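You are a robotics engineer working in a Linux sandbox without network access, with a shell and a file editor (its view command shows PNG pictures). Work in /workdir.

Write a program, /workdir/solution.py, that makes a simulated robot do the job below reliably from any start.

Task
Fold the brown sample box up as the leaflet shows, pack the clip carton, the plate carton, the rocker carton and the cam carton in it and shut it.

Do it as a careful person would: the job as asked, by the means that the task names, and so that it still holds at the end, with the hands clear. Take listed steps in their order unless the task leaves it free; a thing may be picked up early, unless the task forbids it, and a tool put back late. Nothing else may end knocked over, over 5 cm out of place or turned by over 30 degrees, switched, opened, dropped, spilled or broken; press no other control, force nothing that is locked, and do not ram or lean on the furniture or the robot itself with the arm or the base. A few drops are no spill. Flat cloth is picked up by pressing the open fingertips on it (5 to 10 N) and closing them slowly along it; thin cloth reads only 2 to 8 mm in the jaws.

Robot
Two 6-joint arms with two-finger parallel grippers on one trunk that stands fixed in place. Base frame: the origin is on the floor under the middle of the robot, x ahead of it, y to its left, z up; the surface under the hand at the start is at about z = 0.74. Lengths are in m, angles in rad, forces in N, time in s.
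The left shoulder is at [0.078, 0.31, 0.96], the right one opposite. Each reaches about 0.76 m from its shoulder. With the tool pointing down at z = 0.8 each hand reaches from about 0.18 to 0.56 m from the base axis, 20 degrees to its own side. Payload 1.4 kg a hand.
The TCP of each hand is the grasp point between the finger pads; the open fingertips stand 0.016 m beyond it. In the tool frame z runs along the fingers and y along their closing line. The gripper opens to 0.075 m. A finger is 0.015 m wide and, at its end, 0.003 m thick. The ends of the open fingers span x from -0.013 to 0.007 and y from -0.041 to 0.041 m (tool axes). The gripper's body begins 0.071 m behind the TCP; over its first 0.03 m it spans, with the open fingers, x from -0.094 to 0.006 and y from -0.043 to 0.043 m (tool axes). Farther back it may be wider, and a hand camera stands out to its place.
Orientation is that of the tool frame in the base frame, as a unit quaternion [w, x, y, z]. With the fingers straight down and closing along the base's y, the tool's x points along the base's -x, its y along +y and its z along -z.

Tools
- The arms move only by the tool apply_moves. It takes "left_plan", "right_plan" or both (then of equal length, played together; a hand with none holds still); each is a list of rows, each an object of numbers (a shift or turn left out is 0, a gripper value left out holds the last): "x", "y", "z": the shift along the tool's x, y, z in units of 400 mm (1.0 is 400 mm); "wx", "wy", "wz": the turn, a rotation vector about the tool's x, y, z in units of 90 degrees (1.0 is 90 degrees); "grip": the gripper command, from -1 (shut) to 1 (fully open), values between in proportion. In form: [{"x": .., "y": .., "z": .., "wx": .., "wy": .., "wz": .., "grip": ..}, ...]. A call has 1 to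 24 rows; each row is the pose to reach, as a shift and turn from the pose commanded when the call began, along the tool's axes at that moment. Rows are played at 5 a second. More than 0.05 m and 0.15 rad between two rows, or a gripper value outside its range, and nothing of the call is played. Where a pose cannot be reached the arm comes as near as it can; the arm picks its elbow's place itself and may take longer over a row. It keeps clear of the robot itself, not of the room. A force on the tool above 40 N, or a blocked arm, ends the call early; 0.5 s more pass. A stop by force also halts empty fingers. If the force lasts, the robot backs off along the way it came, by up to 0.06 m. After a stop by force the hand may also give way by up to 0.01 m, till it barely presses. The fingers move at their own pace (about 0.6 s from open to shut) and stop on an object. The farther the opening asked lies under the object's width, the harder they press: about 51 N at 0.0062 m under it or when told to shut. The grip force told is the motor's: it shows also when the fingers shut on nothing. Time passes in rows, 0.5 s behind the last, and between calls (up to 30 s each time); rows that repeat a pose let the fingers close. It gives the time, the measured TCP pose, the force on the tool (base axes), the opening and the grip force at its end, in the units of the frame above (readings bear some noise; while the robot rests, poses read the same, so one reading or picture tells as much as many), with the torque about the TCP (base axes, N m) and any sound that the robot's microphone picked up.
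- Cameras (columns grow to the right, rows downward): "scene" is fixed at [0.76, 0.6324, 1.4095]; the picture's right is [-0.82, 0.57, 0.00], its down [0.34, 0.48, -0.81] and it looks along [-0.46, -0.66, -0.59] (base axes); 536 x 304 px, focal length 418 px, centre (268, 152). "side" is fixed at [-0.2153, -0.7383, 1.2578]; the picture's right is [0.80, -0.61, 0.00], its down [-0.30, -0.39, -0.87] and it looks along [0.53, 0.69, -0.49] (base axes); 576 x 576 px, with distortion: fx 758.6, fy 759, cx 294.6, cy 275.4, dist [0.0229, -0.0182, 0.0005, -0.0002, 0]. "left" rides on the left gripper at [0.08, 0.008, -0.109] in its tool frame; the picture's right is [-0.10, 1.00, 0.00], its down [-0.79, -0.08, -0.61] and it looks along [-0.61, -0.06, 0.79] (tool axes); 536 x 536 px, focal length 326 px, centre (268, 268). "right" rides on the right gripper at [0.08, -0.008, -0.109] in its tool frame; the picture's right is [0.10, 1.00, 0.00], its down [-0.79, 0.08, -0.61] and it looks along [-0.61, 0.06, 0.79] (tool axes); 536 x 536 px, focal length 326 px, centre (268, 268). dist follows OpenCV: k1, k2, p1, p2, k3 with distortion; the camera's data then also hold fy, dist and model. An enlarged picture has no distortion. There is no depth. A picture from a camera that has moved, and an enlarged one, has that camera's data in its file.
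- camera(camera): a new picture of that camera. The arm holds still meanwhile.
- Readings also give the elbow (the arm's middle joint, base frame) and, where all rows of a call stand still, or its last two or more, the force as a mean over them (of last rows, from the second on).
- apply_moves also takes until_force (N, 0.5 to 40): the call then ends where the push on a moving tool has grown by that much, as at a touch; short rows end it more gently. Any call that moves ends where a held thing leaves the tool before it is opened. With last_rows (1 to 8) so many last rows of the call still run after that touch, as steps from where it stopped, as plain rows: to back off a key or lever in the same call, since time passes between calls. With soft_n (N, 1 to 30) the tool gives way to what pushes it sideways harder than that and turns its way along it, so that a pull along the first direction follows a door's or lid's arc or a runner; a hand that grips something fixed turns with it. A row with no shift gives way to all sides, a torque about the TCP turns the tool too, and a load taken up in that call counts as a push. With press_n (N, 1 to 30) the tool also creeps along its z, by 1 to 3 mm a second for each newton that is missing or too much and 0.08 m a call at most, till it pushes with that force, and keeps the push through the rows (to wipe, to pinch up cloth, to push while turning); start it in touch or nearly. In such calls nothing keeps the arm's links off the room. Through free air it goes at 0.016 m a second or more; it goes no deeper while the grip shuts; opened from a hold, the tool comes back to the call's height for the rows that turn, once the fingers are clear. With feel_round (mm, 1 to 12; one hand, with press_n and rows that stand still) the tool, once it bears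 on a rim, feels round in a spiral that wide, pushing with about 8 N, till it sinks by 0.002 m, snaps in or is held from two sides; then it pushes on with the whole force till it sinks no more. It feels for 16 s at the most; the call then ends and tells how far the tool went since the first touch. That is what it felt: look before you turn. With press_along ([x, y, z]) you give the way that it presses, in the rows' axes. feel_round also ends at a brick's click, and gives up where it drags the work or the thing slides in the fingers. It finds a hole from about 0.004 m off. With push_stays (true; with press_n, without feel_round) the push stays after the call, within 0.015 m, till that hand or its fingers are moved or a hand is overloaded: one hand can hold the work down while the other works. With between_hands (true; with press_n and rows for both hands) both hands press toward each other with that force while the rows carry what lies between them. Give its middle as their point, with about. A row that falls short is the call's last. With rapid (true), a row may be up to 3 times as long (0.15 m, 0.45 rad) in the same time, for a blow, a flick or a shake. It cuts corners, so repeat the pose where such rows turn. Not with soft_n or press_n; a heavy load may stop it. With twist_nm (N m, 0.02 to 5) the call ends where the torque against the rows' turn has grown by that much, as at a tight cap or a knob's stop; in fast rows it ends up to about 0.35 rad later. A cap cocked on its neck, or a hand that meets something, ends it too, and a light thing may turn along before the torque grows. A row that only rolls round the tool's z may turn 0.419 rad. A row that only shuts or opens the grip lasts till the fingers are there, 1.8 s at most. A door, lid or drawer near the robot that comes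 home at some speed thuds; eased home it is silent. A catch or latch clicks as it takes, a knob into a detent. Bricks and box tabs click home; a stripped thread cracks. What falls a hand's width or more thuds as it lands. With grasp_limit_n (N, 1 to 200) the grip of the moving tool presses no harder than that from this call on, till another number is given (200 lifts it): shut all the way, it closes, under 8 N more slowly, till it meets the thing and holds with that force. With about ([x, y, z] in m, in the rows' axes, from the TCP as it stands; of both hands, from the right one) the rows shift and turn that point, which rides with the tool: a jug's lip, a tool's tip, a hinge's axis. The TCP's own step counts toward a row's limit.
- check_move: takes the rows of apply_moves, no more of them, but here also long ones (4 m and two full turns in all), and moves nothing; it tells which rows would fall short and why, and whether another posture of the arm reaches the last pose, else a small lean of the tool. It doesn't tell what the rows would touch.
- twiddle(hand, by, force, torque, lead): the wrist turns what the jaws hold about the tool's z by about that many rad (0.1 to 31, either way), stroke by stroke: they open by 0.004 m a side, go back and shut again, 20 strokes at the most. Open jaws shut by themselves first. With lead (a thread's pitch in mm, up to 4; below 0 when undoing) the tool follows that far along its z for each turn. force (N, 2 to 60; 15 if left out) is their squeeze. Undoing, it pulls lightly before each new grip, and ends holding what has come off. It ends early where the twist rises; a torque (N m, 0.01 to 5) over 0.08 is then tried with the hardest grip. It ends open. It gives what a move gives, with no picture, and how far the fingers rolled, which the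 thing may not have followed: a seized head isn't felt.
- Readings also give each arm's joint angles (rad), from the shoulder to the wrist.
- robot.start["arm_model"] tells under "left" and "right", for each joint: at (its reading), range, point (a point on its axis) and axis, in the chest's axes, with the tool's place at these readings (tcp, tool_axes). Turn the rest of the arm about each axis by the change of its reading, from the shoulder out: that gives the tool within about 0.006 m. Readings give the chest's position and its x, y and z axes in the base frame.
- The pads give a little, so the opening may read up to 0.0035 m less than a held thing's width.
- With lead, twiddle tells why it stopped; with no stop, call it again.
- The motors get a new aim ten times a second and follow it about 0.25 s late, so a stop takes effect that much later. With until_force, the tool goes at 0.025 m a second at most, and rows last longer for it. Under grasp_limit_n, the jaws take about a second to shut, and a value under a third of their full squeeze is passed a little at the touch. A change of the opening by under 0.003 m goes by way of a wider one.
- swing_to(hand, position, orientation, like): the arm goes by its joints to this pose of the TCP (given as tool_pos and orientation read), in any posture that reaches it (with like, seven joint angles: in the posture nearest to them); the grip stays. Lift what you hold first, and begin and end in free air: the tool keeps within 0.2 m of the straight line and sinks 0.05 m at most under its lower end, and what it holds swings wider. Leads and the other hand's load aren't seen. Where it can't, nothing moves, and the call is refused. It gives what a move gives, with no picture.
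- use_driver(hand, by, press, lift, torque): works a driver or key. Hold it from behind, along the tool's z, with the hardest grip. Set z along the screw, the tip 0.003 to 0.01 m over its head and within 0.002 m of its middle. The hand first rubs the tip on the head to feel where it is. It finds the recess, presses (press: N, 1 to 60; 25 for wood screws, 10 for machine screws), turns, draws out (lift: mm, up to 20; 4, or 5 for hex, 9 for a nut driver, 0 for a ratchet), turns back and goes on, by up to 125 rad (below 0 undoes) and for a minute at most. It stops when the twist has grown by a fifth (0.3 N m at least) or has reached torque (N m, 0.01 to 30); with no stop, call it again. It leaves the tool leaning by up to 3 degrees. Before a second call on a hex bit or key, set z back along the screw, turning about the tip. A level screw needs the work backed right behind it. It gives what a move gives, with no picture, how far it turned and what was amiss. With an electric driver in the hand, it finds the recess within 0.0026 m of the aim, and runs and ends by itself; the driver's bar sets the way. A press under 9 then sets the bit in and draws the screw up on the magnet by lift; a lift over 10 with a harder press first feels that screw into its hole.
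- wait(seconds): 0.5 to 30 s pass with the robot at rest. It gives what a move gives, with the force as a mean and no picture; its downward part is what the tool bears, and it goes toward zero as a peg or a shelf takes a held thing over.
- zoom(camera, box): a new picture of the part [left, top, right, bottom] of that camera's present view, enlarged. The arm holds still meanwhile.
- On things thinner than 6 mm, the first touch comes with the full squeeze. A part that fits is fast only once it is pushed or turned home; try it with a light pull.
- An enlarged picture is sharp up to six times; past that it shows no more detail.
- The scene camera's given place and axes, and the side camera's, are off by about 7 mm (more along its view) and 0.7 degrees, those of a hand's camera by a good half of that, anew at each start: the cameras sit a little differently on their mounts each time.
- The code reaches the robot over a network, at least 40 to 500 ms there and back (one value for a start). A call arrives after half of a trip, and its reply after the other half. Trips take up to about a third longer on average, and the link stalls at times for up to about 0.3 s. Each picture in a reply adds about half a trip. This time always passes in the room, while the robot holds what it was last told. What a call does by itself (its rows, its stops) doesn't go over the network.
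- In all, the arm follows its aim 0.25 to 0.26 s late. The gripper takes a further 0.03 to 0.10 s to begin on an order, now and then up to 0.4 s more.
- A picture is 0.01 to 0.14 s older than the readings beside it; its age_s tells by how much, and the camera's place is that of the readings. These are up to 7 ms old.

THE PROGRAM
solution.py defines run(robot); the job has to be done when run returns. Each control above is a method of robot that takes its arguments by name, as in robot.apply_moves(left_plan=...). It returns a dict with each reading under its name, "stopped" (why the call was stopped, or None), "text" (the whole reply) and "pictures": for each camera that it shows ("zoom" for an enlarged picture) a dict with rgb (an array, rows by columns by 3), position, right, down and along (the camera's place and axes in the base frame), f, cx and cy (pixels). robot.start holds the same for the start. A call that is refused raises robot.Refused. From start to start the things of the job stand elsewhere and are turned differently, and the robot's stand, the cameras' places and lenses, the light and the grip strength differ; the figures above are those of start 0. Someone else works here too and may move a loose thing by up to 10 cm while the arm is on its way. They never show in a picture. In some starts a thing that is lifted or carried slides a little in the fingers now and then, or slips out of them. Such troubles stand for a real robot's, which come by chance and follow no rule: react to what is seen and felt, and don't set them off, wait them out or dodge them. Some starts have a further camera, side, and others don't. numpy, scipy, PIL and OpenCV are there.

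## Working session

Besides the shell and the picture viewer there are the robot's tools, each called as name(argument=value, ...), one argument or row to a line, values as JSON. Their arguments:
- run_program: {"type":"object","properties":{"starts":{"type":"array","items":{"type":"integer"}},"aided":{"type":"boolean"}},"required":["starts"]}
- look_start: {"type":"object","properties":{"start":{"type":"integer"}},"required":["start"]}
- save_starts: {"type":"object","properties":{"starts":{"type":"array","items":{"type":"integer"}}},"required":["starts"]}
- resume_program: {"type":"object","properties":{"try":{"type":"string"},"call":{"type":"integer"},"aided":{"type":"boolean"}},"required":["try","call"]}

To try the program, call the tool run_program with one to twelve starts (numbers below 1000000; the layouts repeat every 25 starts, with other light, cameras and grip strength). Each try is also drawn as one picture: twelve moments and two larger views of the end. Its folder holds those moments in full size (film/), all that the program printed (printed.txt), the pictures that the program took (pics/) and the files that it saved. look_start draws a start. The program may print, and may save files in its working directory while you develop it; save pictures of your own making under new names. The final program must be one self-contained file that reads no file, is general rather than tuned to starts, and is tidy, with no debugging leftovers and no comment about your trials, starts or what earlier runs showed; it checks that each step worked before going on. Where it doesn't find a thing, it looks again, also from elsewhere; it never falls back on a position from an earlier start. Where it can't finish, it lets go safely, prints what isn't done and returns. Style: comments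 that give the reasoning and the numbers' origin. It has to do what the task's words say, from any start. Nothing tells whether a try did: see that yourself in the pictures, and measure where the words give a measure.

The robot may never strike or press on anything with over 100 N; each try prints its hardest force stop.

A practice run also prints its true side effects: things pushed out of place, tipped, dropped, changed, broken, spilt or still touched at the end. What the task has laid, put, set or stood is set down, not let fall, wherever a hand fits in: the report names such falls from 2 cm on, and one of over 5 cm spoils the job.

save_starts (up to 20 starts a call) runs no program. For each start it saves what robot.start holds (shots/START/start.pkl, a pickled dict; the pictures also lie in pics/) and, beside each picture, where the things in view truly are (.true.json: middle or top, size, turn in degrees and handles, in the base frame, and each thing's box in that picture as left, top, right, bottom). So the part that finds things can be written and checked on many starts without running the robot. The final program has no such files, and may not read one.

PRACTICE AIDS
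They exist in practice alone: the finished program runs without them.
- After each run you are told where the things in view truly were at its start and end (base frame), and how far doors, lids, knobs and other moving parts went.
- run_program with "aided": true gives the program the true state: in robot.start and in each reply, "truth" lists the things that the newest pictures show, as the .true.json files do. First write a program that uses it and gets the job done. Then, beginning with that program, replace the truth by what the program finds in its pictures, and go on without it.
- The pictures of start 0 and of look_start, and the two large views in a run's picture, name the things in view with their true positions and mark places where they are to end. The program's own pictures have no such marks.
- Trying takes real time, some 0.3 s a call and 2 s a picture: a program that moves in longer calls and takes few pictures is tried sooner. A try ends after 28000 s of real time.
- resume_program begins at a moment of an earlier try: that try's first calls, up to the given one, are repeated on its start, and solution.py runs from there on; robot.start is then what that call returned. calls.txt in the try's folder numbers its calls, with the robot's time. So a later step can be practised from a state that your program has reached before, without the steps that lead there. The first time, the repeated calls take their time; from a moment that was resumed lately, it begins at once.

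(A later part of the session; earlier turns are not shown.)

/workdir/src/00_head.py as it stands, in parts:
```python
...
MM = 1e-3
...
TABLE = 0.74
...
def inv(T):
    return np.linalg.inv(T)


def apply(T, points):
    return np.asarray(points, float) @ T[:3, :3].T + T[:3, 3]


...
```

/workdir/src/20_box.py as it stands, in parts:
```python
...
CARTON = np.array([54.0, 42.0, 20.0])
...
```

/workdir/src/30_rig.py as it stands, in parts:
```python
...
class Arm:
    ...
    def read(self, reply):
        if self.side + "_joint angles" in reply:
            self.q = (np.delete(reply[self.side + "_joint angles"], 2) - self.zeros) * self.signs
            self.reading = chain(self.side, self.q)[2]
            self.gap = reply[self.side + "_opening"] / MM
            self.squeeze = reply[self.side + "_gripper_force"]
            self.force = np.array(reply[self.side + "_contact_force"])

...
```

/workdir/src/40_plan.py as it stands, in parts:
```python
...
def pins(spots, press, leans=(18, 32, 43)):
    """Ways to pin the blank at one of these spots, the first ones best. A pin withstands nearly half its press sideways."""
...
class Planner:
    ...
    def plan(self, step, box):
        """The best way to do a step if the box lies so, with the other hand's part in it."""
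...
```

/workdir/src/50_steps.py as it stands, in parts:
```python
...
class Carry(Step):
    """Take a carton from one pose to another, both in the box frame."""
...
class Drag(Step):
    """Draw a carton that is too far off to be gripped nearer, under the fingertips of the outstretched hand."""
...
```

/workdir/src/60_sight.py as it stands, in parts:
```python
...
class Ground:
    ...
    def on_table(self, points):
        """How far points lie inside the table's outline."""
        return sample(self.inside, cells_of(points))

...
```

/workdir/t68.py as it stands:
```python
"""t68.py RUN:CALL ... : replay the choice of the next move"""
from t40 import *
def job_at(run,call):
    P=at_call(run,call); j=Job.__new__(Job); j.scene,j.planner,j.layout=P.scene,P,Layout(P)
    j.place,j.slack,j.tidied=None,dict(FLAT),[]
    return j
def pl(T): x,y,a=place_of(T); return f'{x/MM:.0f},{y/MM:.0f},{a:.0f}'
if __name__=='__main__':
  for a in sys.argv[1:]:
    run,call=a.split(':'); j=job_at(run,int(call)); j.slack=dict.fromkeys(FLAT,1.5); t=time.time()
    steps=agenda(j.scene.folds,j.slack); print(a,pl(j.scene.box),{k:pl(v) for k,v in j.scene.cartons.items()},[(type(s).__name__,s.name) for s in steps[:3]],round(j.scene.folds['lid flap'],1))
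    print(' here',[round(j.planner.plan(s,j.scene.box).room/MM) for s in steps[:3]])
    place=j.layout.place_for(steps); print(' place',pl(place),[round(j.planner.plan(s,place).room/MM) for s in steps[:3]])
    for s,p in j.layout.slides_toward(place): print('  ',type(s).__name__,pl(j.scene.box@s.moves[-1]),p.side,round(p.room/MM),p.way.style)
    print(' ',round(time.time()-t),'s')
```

View /workdir/v/m.png

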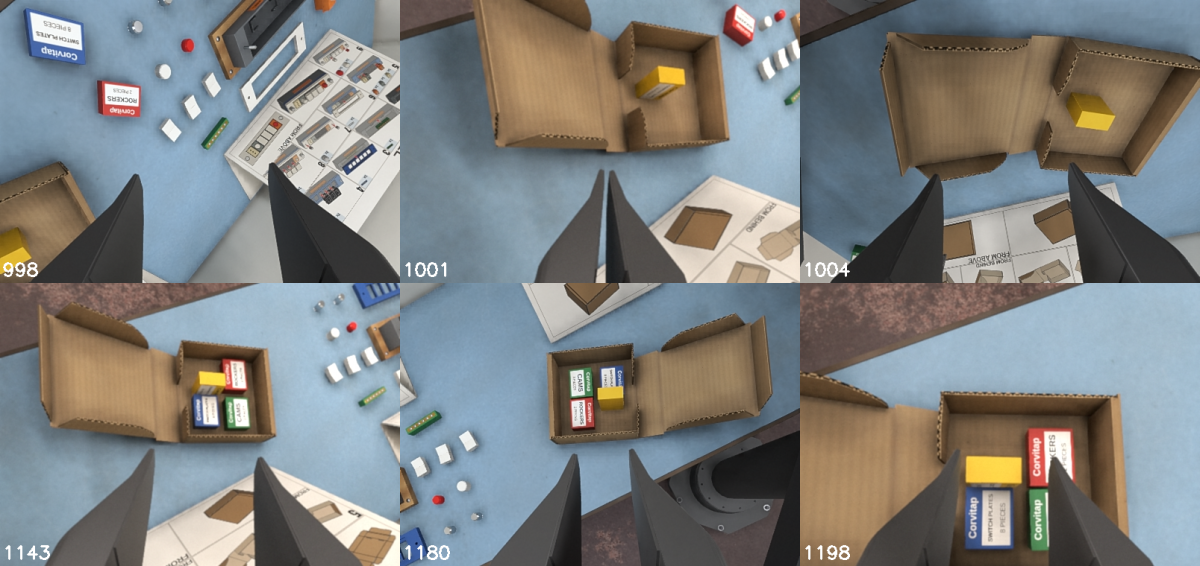

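```bash
cd /workdir && ls runs/102_start318/pics | grep png | sort -n | tail -n 55 | tr '\n' ' '; python3 - <<'E'
import cv2,numpy as np,glob
d='runs/102_start318/pics/'
fs=sorted(glob.glob(d+'*.png'),key=lambda f:int(f.split('/')[-1].split('_')[0]))
cams=[int(l.split()[0]) for l in open('runs/102_start318/calls.txt') if 'camera' in l]
m=dict(zip(cams[::-1],fs[::-1]))
ims=[]
for c in (1096,1099,1105,1115,1118,1121,1125,1128,1131):
    f=m[c]; im=cv2.imread(f); cv2.putText(im,str(c)+' '+f.split('/')[-1],(3,525),0,.8,(255,255,255),2); ims.append(cv2.resize(im,(400,400),interpolation=cv2.INTER_AREA))
cv2.imwrite('v/m.png',np.vstack([np.hstack(ims[i:i+3]) for i in (0,3,6)]))
print(open(m[1105].replace('.png','.json')).read()[:700])
E
```

```text
1069_right.png 1077_right.png 1086_left.png 1089_left.png 1092_right.png 1096_left.png 1104_left.png 1113_left.png 1116_left.png 1119_right.png 1122_right.png 1126_left.png 1129_right.png 1133_left.png 1137_right.png 1142_left.png 1150_left.png 1158_right.png 1163_left.png 1166_right.png 1172_right.png 1182_right.png 1185_left.png 1188_right.png 1192_right.png 1195_right.png 1198_right.png 1203_left.png 1213_right.png 1216_right.png 1219_right.png 1223_left.png 1226_left.png 1230_left.png 1240_right.png 1243_left.png 1247_left.png 1250_left.png 1253_left.png 1257_right.png 1261_left.png 1264_right.png 1268_left.png 1271_left.png 1279_left.png 1282_left.png 1285_left.png 1288_left.png 1291_left.png 1294_left.png 1298_left.png 1301_left.png 1304_left.png 1308_left.png 1311_left.png {"position": [0.1082, -0.5065, 0.8848], "right": [-0.0921, 0.9928, -0.0765], "down": [0.3866, 0.1064, 0.9161], "along": [0.9176, 0.0547, -0.3937], "f": 326.3, "cx": 268.0, "cy": 268.0, "age_s": 0.102}
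```

View /workdir/v/m.png

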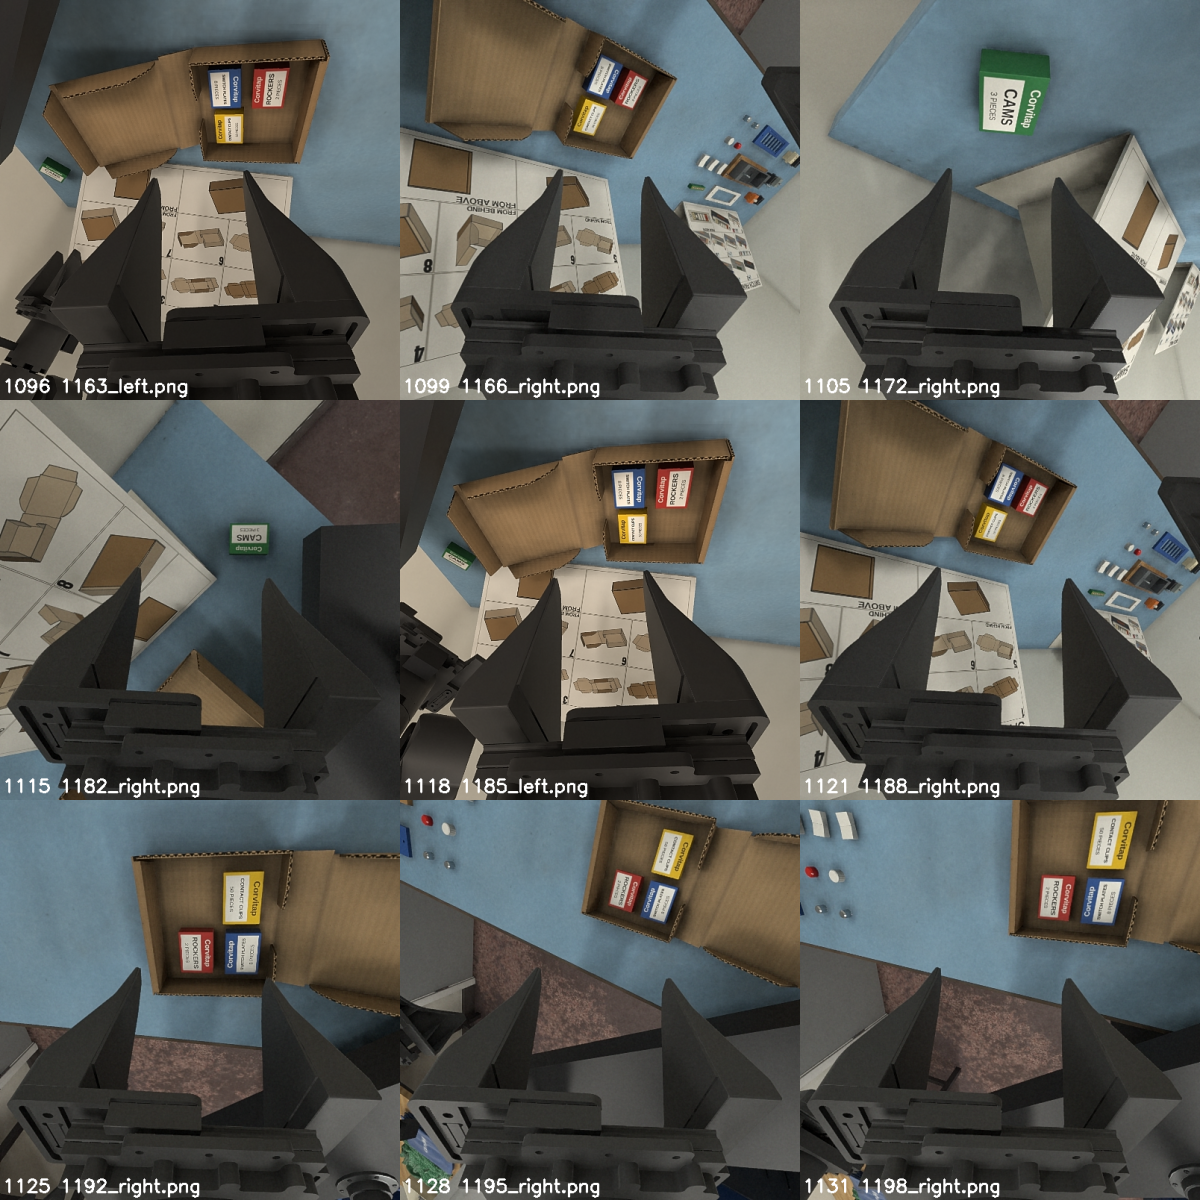

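```bash
cd /workdir && for d in runs/*; do s=${d##*start}; [ $((10#$s % 25)) = 18 ] && [ -f $d/shots.pkl ] && ls -la $d/shots.pkl; done 2>/dev/null | cut -c24-; awk '/^class Step/,/^class Pinch/' src/50_steps.py; nproc; sed -n 1,60p src/30_rig.py
```

```text
t 25767867 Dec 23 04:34 runs/054_start18/shots.pkl
t 182021721 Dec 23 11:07 runs/073_start218/shots.pkl
t 168131211 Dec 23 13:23 runs/077_start268/shots.pkl
t 206281659 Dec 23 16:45 runs/081_start443/shots.pkl
t 173338933 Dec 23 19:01 runs/095_start468/shots.pkl
class Step:
    """A piece of work on the box: its folds before, those that change, the ways to do it and the help it needs."""

    moves = np.eye(4)[None]  # where the step takes its keys along to, in the box frame
    keeps_off = BEHIND_FINGERS  # the balls that must not meet the box
    final = True  # whether it is to take its panel all the way
    sprung = {}  # where the card springs back to if it doesn't catch

    def __init__(self, name, folds, result, choice, helps=()):
        self.name, self.folds, self.result, self.choice, self.helps = name, dict(folds), result, choice, helps

    def ways(self, *styles):
        return Choice([self.way(*style)._replace(style=style) for style in itertools.product(*styles)])


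class Pinch(Step):
2
# ---------------------------------------------------------------- driving the arms

# One pose of a motion: the tool's pose, the opening expected and the one asked for (mm), and the force
# that the hand is to push with (N) at a point of the tool.
Key = namedtuple("Key", "T gap grip force at")


def key(R, point, place, gap, grip=None, force=(0, 0, 0), at=None):
    """The tool turned by R, with its point (mm, tool frame) at a place (mm)."""
    T = pose(R, (np.asarray(place, float) - R @ point) * MM)
    return Key(T, gap, gap if grip is None else grip, np.asarray(force, float),
               np.asarray(point if at is None else at, float) * MM)


def stacked(keys):
    """Many keys as one whose fields are arrays."""
    return Key(*map(np.array, zip(*keys)))


def raised(k, height):
    """A key lifted by so many mm, with no force."""
    return k._replace(T=pose(p=Z * height * MM) @ k.T, force=np.zeros(3))


def facing(camera_side, lean=0.0, toward=None):
    """Tool axes with the fingers down and the camera toward a bearing, the hand leaning toward another."""
    x = heading(camera_side)
    tipped = rot(np.cross(Z, heading(camera_side if toward is None else toward)) * lean * DEG)
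    return tipped @ np.array([x, np.cross(-Z, x), -Z]).T


def foremost(points, direction):
    """The point that lies farthest in a direction, or the mean of those within a millimetre or so of it."""
    weights = np.exp(points @ direction - (points @ direction).max())
    return weights @ points / weights.sum()


def lowest_corner(R, gap):
    return foremost(np.array([(x, s * (gap / 2 + 1.5), TIP) for x in (-7, 7) for s in (-1, 1)]), -R[2])


def finger_points(R, gap, height):
    """Points along the fingers' outer edges (mm, tool frame), up to so far above their lowest one."""
    back = np.arange(0, 60, 2)
    points = np.vstack([np.c_[x, s * (gap / 2 + 2 + 0.2 * back), TIP - back] for x in (7 + 0 * back, -8 - 0.78 * back) for s in (-1, 1)])
    return points[points @ R[2] < (points @ R[2]).min() + height]


# An arm's errors, in rad and m. Rows: the joints' offsets, their sag per N m of load, the pose of the arm's stand,
# and that of the camera's mount. This type of arm leans back by a degree, and its wrist's joints are the soft ones.
USUAL_ERRORS = np.array([[0] * 6, [0, 0.6, 0.4, 8, 15, 15], [0, -18, 0, 0, 0, -1], [0] * 6]) / 1000
ERROR_SPREAD = np.array([[6, 16, 16, 36, 30, 40], [1, 1, 2, 5, 15, 70], [8, 6, 4, 2, 2, 2.5], [7, 6, 6, 3, 3, 6]]) / 1000


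class Arm:
    """What is known of one arm: its last command, and how its true pose differs from the one it reads."""

    def __init__(self, side, start):
        self.side = side
        # The readings count some of the left arm's joints the other way, and have a dummy in third place.
```

```bash
cd /workdir && sed -n 60,260p src/30_rig.py; ls t10*.py t9*.py; cat t96.py | head -40
```

```text
        # The readings count some of the left arm's joints the other way, and have a dummy in third place.
        self.signs = np.array((-1, 1, 1, 1, -1, -1) if side == "left" else (1,) * 6)
        self.zeros = np.array((0, 0, 0, 0, math.pi / 2, 0))
        self.home = joints_for(side, pose(facing(180), ARM_BASE[side] + (0.3, 0, -0.11)))
        self.set_errors(USUAL_ERRORS)
        self.read(start)
        self.command, self.grip = self.reading, self.gap
        picture = start["pictures"][side]
        axes = rot(rotvec(np.array([picture["right"], picture["down"], picture["along"]]).T))
        self.mount = inv(self.reading) @ pose(axes, picture["position"])
        self.focal, self.centre = picture["f"], np.array([picture["cx"], picture["cy"]]) - 0.5
        self.table_colours = []

    def read(self, reply):
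        if self.side + "_joint angles" in reply:
            self.q = (np.delete(reply[self.side + "_joint angles"], 2) - self.zeros) * self.signs
            self.reading = chain(self.side, self.q)[2]
            self.gap = reply[self.side + "_opening"] / MM
            self.squeeze = reply[self.side + "_gripper_force"]
            self.force = np.array(reply[self.side + "_contact_force"])

    def set_errors(self, errors):
        """The stand's error counts from the home posture, where the robot's own readings are nearly right."""
        self.errors, self.stand = errors, np.eye(4)
        read, bent = chain(self.side, self.home)[2], self.true_pose(self.home)
        self.stand = pose(p=read[:3, 3]) @ nudge(errors[2]) @ pose(p=-bent[:3, 3])

    def true_pose(self, q):
        offset, sag = self.errors[:2]
        return self.stand @ chain(self.side, q + offset + sag * weight_torques(self.side, q))[2]

    def camera_pose(self, q):
        return self.true_pose(q) @ self.mount @ nudge(self.errors[3])

    def project(self, camera, points):
        """Pixels and depths of points, seen from one pose of the hand's camera or from each of many."""
        local = (points - camera[..., None, :3, 3]) @ camera[..., :3, :3]
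        return self.centre + self.focal * local[..., :2] / np.maximum(local[..., 2:], 0.01), local[..., 2]

    @property
    def pose(self):
        return self.true_pose(self.q)

    @property
    def balls(self):
        return balls(self.side, joints_for(self.side, self.pose), self.gap)

    @property
    def holds_carton(self):
        return self.grip < 1 and self.gap > CARTON[1] - 5

    def aim(self, frame, k):
        """The joint angles to command so that the tool truly takes a key and pushes as it says."""
        offset, sag = self.errors[:2]
        T = inv(self.stand) @ frame @ k.T
        q = joints_for(self.side, T)
        push = wind_up(self.side, q, k.force @ frame[:3, :3].T, dot(T[..., :3, :3], k.at[..., None, :]) + T[..., :3, 3])
        return q - offset - sag * weight_torques(self.side, q) + push


class Rig:
    """The robot's calls. Rows count from the commanded pose, so that pose is kept track of here."""

    def __init__(self, robot):
        self.robot = robot
        self.arms = {side: Arm(side, robot.start) for side in SIDES}
        self.clicks = 0

    def call(self, name, **arguments):
        try:
            reply = getattr(self.robot, name)(**arguments)
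        except self.robot.Refused as refusal:
            raise Setback(f"{name} was refused: {refusal}") from None
        for arm in self.arms.values():
            arm.read(reply)
        self.clicks += sum(line.count("click") for line in reply["text"].splitlines() if line.startswith("heard"))
        return reply

    def check(self, reply, patient=False):
        """Give up after a stop, unless card has only slid between the jaws. Any stop takes the push off both hands."""
        if reply["stopped"]:
            for arm in self.arms.values():
                arm.command, arm.grip = arm.reading, min(arm.grip, arm.gap)
            if not (patient and "left the tool" in reply["text"]):
                raise Setback(reply["stopped"])

    def swing(self, side, q):
        """Go through free air by the joints. The pose is absolute, which also rights the tracked command."""
        arm, T = self.arms[side], chain(side, q)[2]
        x, y, z, w = Rotation.from_matrix(T[:3, :3]).as_quat().tolist()
        try:
            reply = self.call("swing_to", hand=side, position=T[:3, 3].tolist(), orientation=[w, x, y, z],
                              like=np.insert(q * arm.signs + arm.zeros, 2, 0).tolist())
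        except Setback:
            self.play({side: [(T, arm.grip) for T in chain(side, np.linspace(arm.q, q, 12)[1:])[2]]}, 30)
        else:
            arm.command = T
            self.check(reply)

    def play(self, targets, pace, **options):
        """Take one hand or both through commanded poses with their openings, at most pace mm a row."""
        def rows_needed(A, a, B, b):
            distance, angle = apart(A, B)
            return math.ceil(max(distance / MM / pace, angle / 0.12, abs(b - a) / pace / 2, 1) - 0.001)

        def row(arm, T, grip):
            D = inv(arm.command) @ T
            numbers = np.r_[D[:3, 3] / 0.4, rotvec(D[:3, :3]) / (90 * DEG), np.clip(2 * grip / FULL_GAP - 1, -1, 1)]
            return dict(zip(("x", "y", "z", "wx", "wy", "wz", "grip"), numbers.tolist()))

        def paced(moments):
            for before, after in zip(moments, moments[1:]):
                legs = [(*a, *b) for a, b in zip(before, after)]
                n = max(rows_needed(*leg) for leg in legs)
                yield from ([(blend(A, B, i / n), a + (b - a) * i / n) for A, a, B, b in legs] for i in range(1, n + 1))

        arms, ahead, stops = [self.arms[side] for side in targets], list(zip(*targets.values())), 0
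        pushing = {side: [(arm.command, arm.grip)] for side, arm in self.arms.items()
                   if side not in targets and apart(arm.command, arm.reading)[0] > 0.02}
        while ahead:
            now = [(arm.command, arm.grip) for arm in arms]
            ahead = list(paced([now, *ahead]))
            plans = {arm.side + "_plan": [row(arm, *aim) for aim in track] for arm, track in zip(arms, zip(*ahead[:24]))}
            reply = self.call("apply_moves", **plans, **options)
            # A call whose reply names a row has ended before that row.
            played = min(map(int, re.findall(r"\brow (\d+)", reply["text"])), default=25) - 1
            for arm, aim in zip(arms, [now, *ahead[:played]][-1]):
                arm.command, arm.grip = aim
            stops += bool(reply["stopped"])
            self.check(reply, stops < 4)
            if reply["stopped"] and pushing:
                self.play(pushing, 6)
            if "short by" in reply["text"]:
                # A command that is cut short by a little only takes a little off the push.
                if max(apart(arm.command, T)[0] for arm, (T, _) in zip(arms, ahead[-1])) < 0.02:
                    return
                raise Setback("a hand fell short")
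            del ahead[:played]

    def go(self, frame, keys, pace=25, **options):
        """Take each hand that is named through its keys."""
        targets = {side: [(chain(side, self.arms[side].aim(frame, k))[2], k.grip) for k in own] for side, own in keys.items()}
        self.play(targets, pace, **options)

    def set_grip(self, side, grip):
        arm = self.arms[side]
        if abs(arm.grip - grip) > 3:
            self.play({side: [(arm.command, grip)]}, 40)


t10.py
t100.py
t101.py
t102.py
t103.py
t9.py
t90.py
t91.py
t92.py
t93.py
t94.py
t95.py
t96.py
t97.py
t98.py
t99.py
from off import *
def views_of(run):
    A=list(records(run)); R=[r for r in A if r['kind']=='shot']
    arms={h:Arm(h,[r for r in A if r['kind']=='start'][0]['start']) for h in SIDES}; cal=[r for r in A if r['kind']=='cal'][0]
    for h in SIDES: arms[h].set_errors(cal['errors'][h])
    def view(r):
        for h,a in arms.items(): a.q,a.gap=r['read'][h]; a.reading=chain(h,a.q)[2]
        return View(arms[r['cam']],arms[OTHER[r['cam']]],r['pic'])
    for r in R[:6]: view(r)
    return R,view
if __name__=='__main__':
  for run,lo in (('099_start473',84),('099_start472',92),('095_start470',990)):
    R,view=views_of(run)
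    for r in R:
        if r['call']<lo: continue
        for n,t in r['truth'].items():
            if 'carton' in n and t['t']==r['t'] and 0.758<t['centre'][2]<0.775:
                v=view(r); P=folded(r['box'],r['folds']); near=r['cartons'].get(n,on_table(*t['centre'][:2],0))
                f=[fit_carton([v],n,near[:2,3],P,p) for p in (np.eye(4),*STANDING)]
                print(run[-3:],r['call'],n[:4],r['tag'][:4],t['centre'][2],np.round([x[0] for x in f],2),'el',round(unit(v.camera[:3,3]-t['centre'])[2],2))
```

```bash
cd /workdir && cat > t104.py <<'E'
from t68 import *
j=job_at('095_start468',900); s=j.scene
print(pl(s.box),{k:pl(v) for k,v in s.cartons.items()},{k:round(v) for k,v in s.folds.items()})
s.cartons={}; s.box=on_table(.54,.146,19)
def grip_room(T):
    c=inv(s.box)@T; return j.planner.plan(Carry(s.folds,'cam carton',c,c),s.box).room
t=time.time()
ys=np.arange(-.5,-.19,.03)
print('x/y  ',*[f'{y:11.2f}' for y in ys])
for x in np.arange(.195,.32,.015):
    print(f'{x:.3f}',*[' '+'/'.join(f'{max(grip_room(on_table(x,y,a))/MM,-1):2.0f}' for a in (0,-45,45))+'  ' for y in ys])
print(time.time()-t)
E
python3 t104.py; grep -h "Carry" runs/095_start468/log.txt runs/081_start443/log.txt | cut -c1-120
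```

```text
343,6,-10 {'clip carton': '371,-30,-11', 'plate carton': '383,24,-10', 'rocker carton': '305,-23,-10', 'cam carton': '240,-501,135'} {'base': 0, 'front wall': 91, 'wall top': 90, 'inner wall': 90, 'back wall': 21, 'lid': 0, 'lid flap': 63, 'left side': 92, 'left front ear': 90, 'left back ear': 91, 'left lid wing': 93, 'right side': 89, 'right front ear': 90, 'right back ear': 92, 'right lid wing': 90}
x/y         -0.50       -0.47       -0.44       -0.41       -0.38       -0.35       -0.32       -0.29       -0.26       -0.23       -0.20
0.195   2/-1/-1     5/-1/-1    -1/ 1/ 1    -1/-1/-1    -1/-1/-1     2/-1/-1     2/-1/-1     0/-1/-1     3/-1/-1     3/-1/-1     3/-1/-1  
0.210   0/-1/ 3     0/ 3/ 1    -1/-1/-1    -1/-1/-1    -1/ 1/ 1    -1/ 4/ 9     4/ 4/ 9     3/ 5/ 8     3/ 5/ 8     3/ 8/ 8     3/10/ 8  
0.225   2/ 7/13     5/-1/-1    -1/-1/-1    -1/-1/-1    -1/-1/-1    -1/ 4/10     3/16/17     7/17/17     7/11/17     7/12/17     7/12/19  
0.240   4/16/16     0/-1/ 3     1/-1/-1    -1/-1/ 0    -1/-1/-1     5/-1/ 3     7/13/13     9/25/29    11/11/29    16/15/29    16/23/29  
0.255   2/ 6/ 9    -1/ 3/ 6    -1/ 1/ 3    -1/-1/-1    -1/-1/-1     5/-1/-1    20/ 7/11    21/17/20    11/36/40    15/12/40    28/25/40  
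0.270   5/-1/-1    -1/-1/-1    -1/-1/-1    -1/-1/-1    -1/-1/-1    -1/-1/-1    15/ 2/ 9    27/17/23    36/19/24    11/19/24    24/19/24  
0.285  -1/-1/-1    -1/-1/-1    -1/-1/-1    -1/-1/-1    -1/-1/-1    -1/-1/-1     5/ 8/ 8    20/10/13    36/26/27    13/33/38    15/34/39  
0.300  -1/-1/-1    -1/-1/-1    -1/-1/-1    -1/-1/-1    -1/-1/-1    -1/-1/-1    -1/ 8/ 8    13/20/ 9    14/20/23    26/26/34    27/31/48  
0.315  -1/-1/-1    -1/-1/-1    -1/-1/-1    -1/-1/-1    -1/-1/-1    -1/-1/-1    -1/ 8/ 8     8/22/22    10/31/16    19/26/27    28/42/45  
6.910990238189697
#98 Carry rocker l30 cam -96 lean 0>-180 x-211 | to 510,250,0
#114 Carry cam r20 cam -157 lean 30>-157 x-86 | to 240,-500,-45
#341 Carry clip l38 cam 166 lean 30>166 x-168 | to 585,205,0
#345 Carry clip l38 cam -106 lean 30>-106 x-159 | to 585,205,0
#816 Carry plate r13 cam -119 lean 45>-119 x218 | to 375,24,-10
#842 Carry rocker l27 cam -170 lean 0>-180 x122 | to 303,-21,-10
#868 Carry clip l35 cam -161 lean 30>-161 x197 | to 366,-35,-10
#897 Carry cam r17 cam -125 lean 30>-125 x-15 | to 315,36,-10
#192 Carry rocker l32 cam -96 lean 0>-180 x-212 | to 495,235,0
#208 Carry cam r27 cam -155 lean 0>-180 x-83 | to 240,-485,0
#436 Carry clip l33 cam -98 lean 30>-98 x-168 | to 585,220,0
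#866 Carry plate l38 cam 151 lean 30>151 x230 | to 287,-58,-10
#893 Carry rocker l27 cam -169 lean 0>-180 x134 | to 347,-70,-9
#920 Carry clip l27 cam -171 lean 30>-171 x209 | to 357,-14,-9
#949 Carry cam r20 cam 107 lean 0>-180 x-2 | to 294,-3,-9
#994 Carry cam r26 cam 99 lean 0>-180 x-3 | to 293,-3,-9
#1034 Carry cam r25 cam 100 lean 0>-180 x-1 | to 293,-3,-9
#1101 Carry cam r13 cam 105 lean 15>105 x-4 | to 294,-60,-10
```

```bash
cd /workdir && grep -h -E "^#[0-9]+ Carry" runs/100_*/log.txt runs/095_*/log.txt runs/081_*/log.txt | sed -E 's/.* to ([-0-9]+),([-0-9]+),([-0-9]+).*/\1 \2 \3/' | awk '$1<290' | sort -n | tr '\n' ';'
```

```text
240 -335 -45;240 -485 0;240 -5 0;240 -5 0;240 -5 0;240 -5 0;240 -500 -45;240 -500 0;240 -500 0;255 -320 0;255 -335 0;255 -500 -45;255 -500 0;283 -162 17;285 -275 0;285 -425 -45;285 -425 0;285 -500 0;287 -194 0;287 -58 -10;288 -135 0;288 -193 0;288 51 11;
```

```bash
cd /workdir && cat > t105.py <<'E'
from t68 import *
j=job_at('095_start468',900); s=j.scene
s.cartons={}; s.box=on_table(.54,.146,19)
def grip_room(T,wide):
    c=inv(s.box)@T; st=Carry(s.folds,'cam carton',c,c)
    return j.planner.plan(st,s.box).room
def drag_room(T,to):
    c=inv(s.box)@T; st=Drag(s.folds,'cam carton',c,apply(inv(s.box),to),s.box)
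    st.choice=pins((tuple(c[:3,3]/MM+CARTON[2]*Z),),7)
    p=j.planner.plan(st,s.box); return p.room
t=time.time()
ys=np.arange(-.53,-.25,.03)
print('x/y  ',*[f'{y:11.2f}' for y in ys])
for x in np.arange(.18,.30,.015):
    print(f'{x:.3f}',*[' '+'/'.join(f'{max(drag_room(on_table(x,y,0),np.array((*to,TABLE)))/MM,-1):2.0f}' for to in ((x,y),(.24,-.5),(.245,-.29)))+'  ' for y in ys])
print(time.time()-t)
E
python3 t105.py; python3 - <<'E'
import cv2,numpy as np,glob
d='runs/102_start318/pics/'
fs=sorted(glob.glob(d+'*.png'),key=lambda f:int(f.split('/')[-1].split('_')[0]))
cams=[(int(l.split()[0]),float(l.split()[1])) for l in open('runs/102_start318/calls.txt') if 'camera' in l]
m=dict(zip(cams[::-1],fs[::-1]))
ims=[]
sel=[c for c in cams if 815<c[1]<1030]
print(len(sel))
for c in sel[:24]:
    f=m[c]; im=cv2.imread(f)[:400]; cv2.putText(im,f'{c[0]} {c[1]:.0f}s '+f.split('_')[-1][:-4],(3,390),0,1.0,(255,255,255),2); ims.append(cv2.resize(im,(300,224),interpolation=cv2.INTER_AREA))
ims+=[ims[0]*0]*(-len(ims)%4)
cv2.imwrite('v/m.png',np.vstack([np.hstack(ims[i:i+4]) for i in range(0,len(ims),4)]))
E
```

```text
x/y         -0.53       -0.50       -0.47       -0.44       -0.41       -0.38       -0.35       -0.32       -0.29       -0.26
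0.180   5/ 3/ 1     6/ 6/ 3    16/ 8/ 9    12/-1/ 4    12/-1/12    20/-1/20    18/-1/18    22/-1/22    20/-1/22    23/-1/22  
0.195   1/-1/ 1     9/ 7/ 5    16/13/ 9    17/-1/ 6    20/ 1/17    23/-1/23    29/-1/29    30/-1/30    30/-1/31    30/-1/31  
0.210   3/ 2/-1    15/ 8/ 7    17/13/17    20/ 3/18    20/-1/20    28/-1/28    32/-1/32    33/-1/33    31/-1/30    30/-1/30  
0.225  10/ 7/ 9    18/18/12    21/16/13    23/10/16    15/ 2/15    25/ 1/25    37/10/37    32/10/32    34/10/30    34/10/34  
0.240  17/ 6/17    19/19/10    18/13/19    21/14/16    10/ 7/10    20/ 6/20    34/10/34    23/10/23    38/10/30    37/10/30  
0.255  21/13/ 6    24/14/ 6    17/14/ 8    14/13/ 7     6/ 3/ 4    11/ 6/11    23/ 6/23    34/10/26    30/10/27    35/10/27  
0.270  19/12/ 6    15/12/ 6     8/ 5/ 7     3/ 3/ 2    -1/-1/-1     0/ 0/ 0    15/11/15    32/10/26    42/10/27    41/10/27  
0.285   8/ 4/ 6     3/ 0/-1     1/ 1/-1    -1/-1/-1    -1/-1/-1    -1/-1/-1     8/ 5/ 8    27/14/24    42/14/26    30/10/27  
25.450130224227905
8
```

View /workdir/v/m.png

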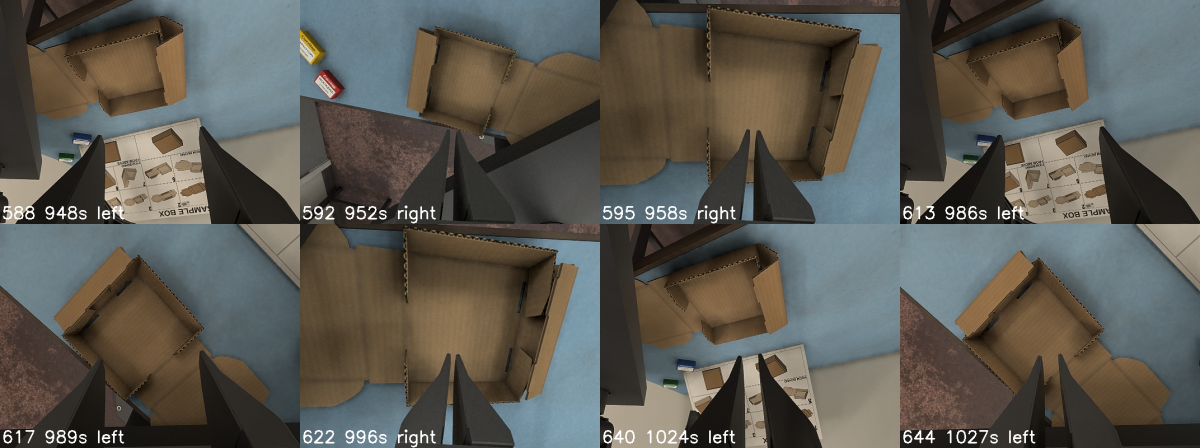

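```bash
cd /workdir && cp -r src old/src_v16b 2>/dev/null; cat ed.py; awk '$2>780 && $2<950' runs/102_start318/calls.txt | awk '{printf "%s:%s:%s ", $1,$2,substr($4,1,3)}' | cut -c1-2500; echo; awk '/^class Pinch/,/^class Ear/' src/50_steps.py
```

```text
"""small edit helpers"""
def sub(p,a,b):
    p='/workdir/src/'+p if '/' not in p else p; s=open(p).read(); assert s.count(a)==1,(p,s.count(a),a[:70]); open(p,'w').write(s.replace(a,b))
def span(p,a,z,b):
    """replace from a up to (not including) z; z=None: to the end"""
    p='/workdir/src/'+p if '/' not in p else p; s=open(p).read(); assert s.count(a)==1,(p,s.count(a),a[:70]); i=s.index(a); j=len(s) if z is None else s.index(z,i+1); open(p,'w').write(s[:i]+b+s[j:])
506:781.4:swi 507:782.5:wai 508:782.5:cam 509:784.4:app 510:787.0:app 511:789.4:app 512:790.3:app 513:794.1:app 514:795.6:swi 515:796.9:swi 516:798.0:wai 517:798.0:cam 518:799.6:swi 519:800.7:wai 520:800.7:cam 521:804.9:app 522:806.5:swi 523:807.6:wai 524:807.7:cam 525:809.2:app 526:813.1:app 527:818.8:app 528:820.5:swi 529:821.7:app 530:826.0:app 531:828.2:app 532:830.0:app 533:832.5:app 534:835.3:app 535:837.1:app 536:839.1:app 537:840.0:app 538:843.6:app 539:845.6:app 540:847.4:app 541:851.4:app 542:853.5:app 543:854.5:app 544:855.8:swi 545:857.1:swi 546:858.1:app 547:863.1:app 548:865.3:app 549:867.5:app 550:872.9:app 551:874.6:app 552:876.9:app 553:878.1:app 554:879.1:app 555:879.9:swi 556:880.9:app 557:885.6:app 558:887.8:app 559:889.6:app 560:894.5:app 561:896.2:app 562:898.6:app 563:900.0:app 564:900.9:app 565:901.7:swi 566:902.7:app 567:907.5:app 568:909.4:app 569:911.1:app 570:915.9:app 571:917.5:app 572:919.8:app 573:921.4:app 574:922.4:app 575:923.2:swi 576:924.2:app 577:929.1:app 578:931.0:app 579:932.6:app 580:937.4:app 581:939.1:app 582:941.5:app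 583:943.1:app 584:944.6:app 585:946.2:swi 586:947.4:swi 587:948.4:wai 588:948.5:cam 589:949.8:swi 

class Pinch(Step):
    """Bend a panel at the blank's rim with one hand.

    The inner fingertip pins the blank behind the crease while the outer one presses on the panel's edge.
    Tilting the hand about the inner tip then lifts the edge by friction. From a panel that already stands
    high enough, shutting the jaws goes on to fold it over. A flat panel takes three pinches.
    """

    PRESS = 22  # N; with less the inner tip slides

    def __init__(self, folds, name):
        panel, angle, crease = PANELS[name], max(0, folds[name]), PANELS[name].crease
        if name == "inner wall":
            angle, crease = angle + folds["wall top"], PANELS["wall top"].crease
        self.out, self.length, self.angle = panel.out, panel.edge - crease, angle
        self.middle = panel.out * crease + (-205 * Y if "wing" in name else 0)
        self.rise = self.length * sin(angle)
        self.inset = min(31 if angle < 10 else 52, FULL_GAP - 5 - self.length * cos(angle))
        self.tilt = 30 if angle > 10 or self.length > 40 else 27
        # From a lower start the edge meets the rubber pad too squarely to slide along it.
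        self.folding = angle > 29 and name != "inner wall"
        self.bent = self.tilt + self.span(self.tilt)[0]
        self.final = name == "inner wall" or self.folding and (self.inset >= 42 or "flap" in name)
        if self.folding:
            # A short inset leaves the fingertip no lever. At 135 degrees a side's ears run into the blank.
            # The flap has to stay springy, since only its push on the inner wall keeps the lid shut.
            self.bent = 105 if "flap" in name else 125 if self.inset < 42 else 152 if "side" in name else 178
        ways = self.ways((1, -1), (0, 8, 16))
        result = {name: min(stays(135) if "side" in name else 90, stays(self.bent))}
        super().__init__(name, folds, {"wall top": 16} if name == "inner wall" else result, ways)

    def span(self, tilt):
        """The angle between panel and closing line, and the opening, while the edge sticks to the finger."""
        steep = math.asin(min(0.9, (self.rise + self.inset * sin(tilt)) / self.length)) / DEG
        steep = max(steep, self.angle)
        return steep, self.length * cos(steep) + self.inset * cos(tilt)

    def way(self, sense, lean):
        def at(tilt, gap, press=0, grip=None, pull=0, share=0, height=CARD):
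            tip = np.array([7 if lean else 0, -sense * gap / 2, TIP])
            return key(jaw_axes(self.out, sense, tilt, lean), tip, self.middle - self.inset * self.out + height * Z,
                       gap, grip, -press * Z - pull * self.out, tip + share * sense * gap * Y)

        # At a flat panel the outer tip goes down onto the table, a card's thickness lower, and bears some of the press.
        low, share = (-2.3, 0.12) if self.angle < 10 else (0, 0)
        first, last = self.span(0)[1], self.span(self.tilt)[1]
        # The jaws squeeze by being told to shut farther. A steep panel would give way to that, and the inner tip be wrenched along.
        farther = 20 if self.angle < 55 else 4
        phases = {
            "above": [at(low, FULL_GAP, height=70)],
            "near": [at(low, FULL_GAP, height=max(15, self.rise + 10))],
            "press": [at(low, FULL_GAP), at(low, FULL_GAP, 6, share=share), at(low, FULL_GAP, self.PRESS, share=share)],
            "grip": [at(low, gap, self.PRESS, share=share) for gap in np.arange(70, first, -5)]
            + [at(low, first, self.PRESS, first - farther / 2, 3, share)] * 3,
            "lift": [at(tilt, self.span(tilt)[1], self.PRESS, self.span(tilt)[1] - farther, 5 - 5 * tilt / self.tilt)
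                     for tilt in np.linspace(low + 5, self.tilt, 6)],
        }
        if self.folding:
            # Once the panel lies flat on the outer finger, that finger's tip goes round the crease with it.
            def beyond(angle, pull):
                radius = self.inset * sin(self.tilt)
                ahead, up = self.inset + radius * cos(angle), radius * sin(angle)
                gap = math.hypot(ahead, up)
                return at(math.atan2(up, ahead) / DEG, gap, self.PRESS, gap - 2, pull, -0.3 * cos(angle))

            shutting = np.linspace(last - 15, self.inset * cos(self.tilt), 4)
            fold = [at(self.tilt, gap, self.PRESS, gap - 3, 5) for gap in shutting]
            fold += [beyond(angle, 6 * sin(angle)) for angle in np.linspace(90 + self.tilt, self.bent, 5)]
            phases["fold"] = fold + fold[-1:] * 7 + [at(self.tilt, gap, self.PRESS) for gap in (last - 10, last, last + 5)]
        phases["open"] = [at(self.tilt, FULL_GAP, self.PRESS / 2)]
        phases["leave"] = [at(self.tilt, FULL_GAP, height=15), at(10, FULL_GAP, height=75)]
        return Way(phases, lean * 4e-4)

    def run(self, hands):
        hands.go("near")
        hands.go("press", 5)
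        # A flat edge needs a hard squeeze to stick to the finger; later on that would only shift the blank.
        hands.go("grip", 40, grasp_limit_n=18 if self.angle < 10 else 9)
        hands.go("lift", 40)
        if self.folding:
            hands.go("fold", 40, grasp_limit_n=20)
        hands.go("open", 6)
        hands.go("leave")


@functools.lru_cache
def holds(ear):
    """Ways to grip an ear's side at its other end and to press it on the table."""
    away, across, ways = -PANELS[ear].out, PANELS[PANELS[ear].parent].out, []
    for sense, lean in itertools.product((1, -1), (-15, 0, 15, 28, 40)):
        R = rot(np.cross(Z, across) * Ear.SIDE_LEAN * DEG) @ facing(bearing(sense * away), lean, bearing(away))
        fingers = (finger_points(R, 3, 22) - (0, 0, TIP)) @ R.T
        place = (64 - (fingers @ away).max()) * away + (HALF_BASE + 2.5) * across + 25 * Z
        wide, shut = (key(R, (0, 0, TIP), place, *jaws) for jaws in ((40,), (3, 0, -8 * Z)))
        ways.append(Way({"above": [raised(wide, 60)], "down": [shut]}, abs(lean) * 1e-4))
    return Choice(ways)


class Ear(Step):
```

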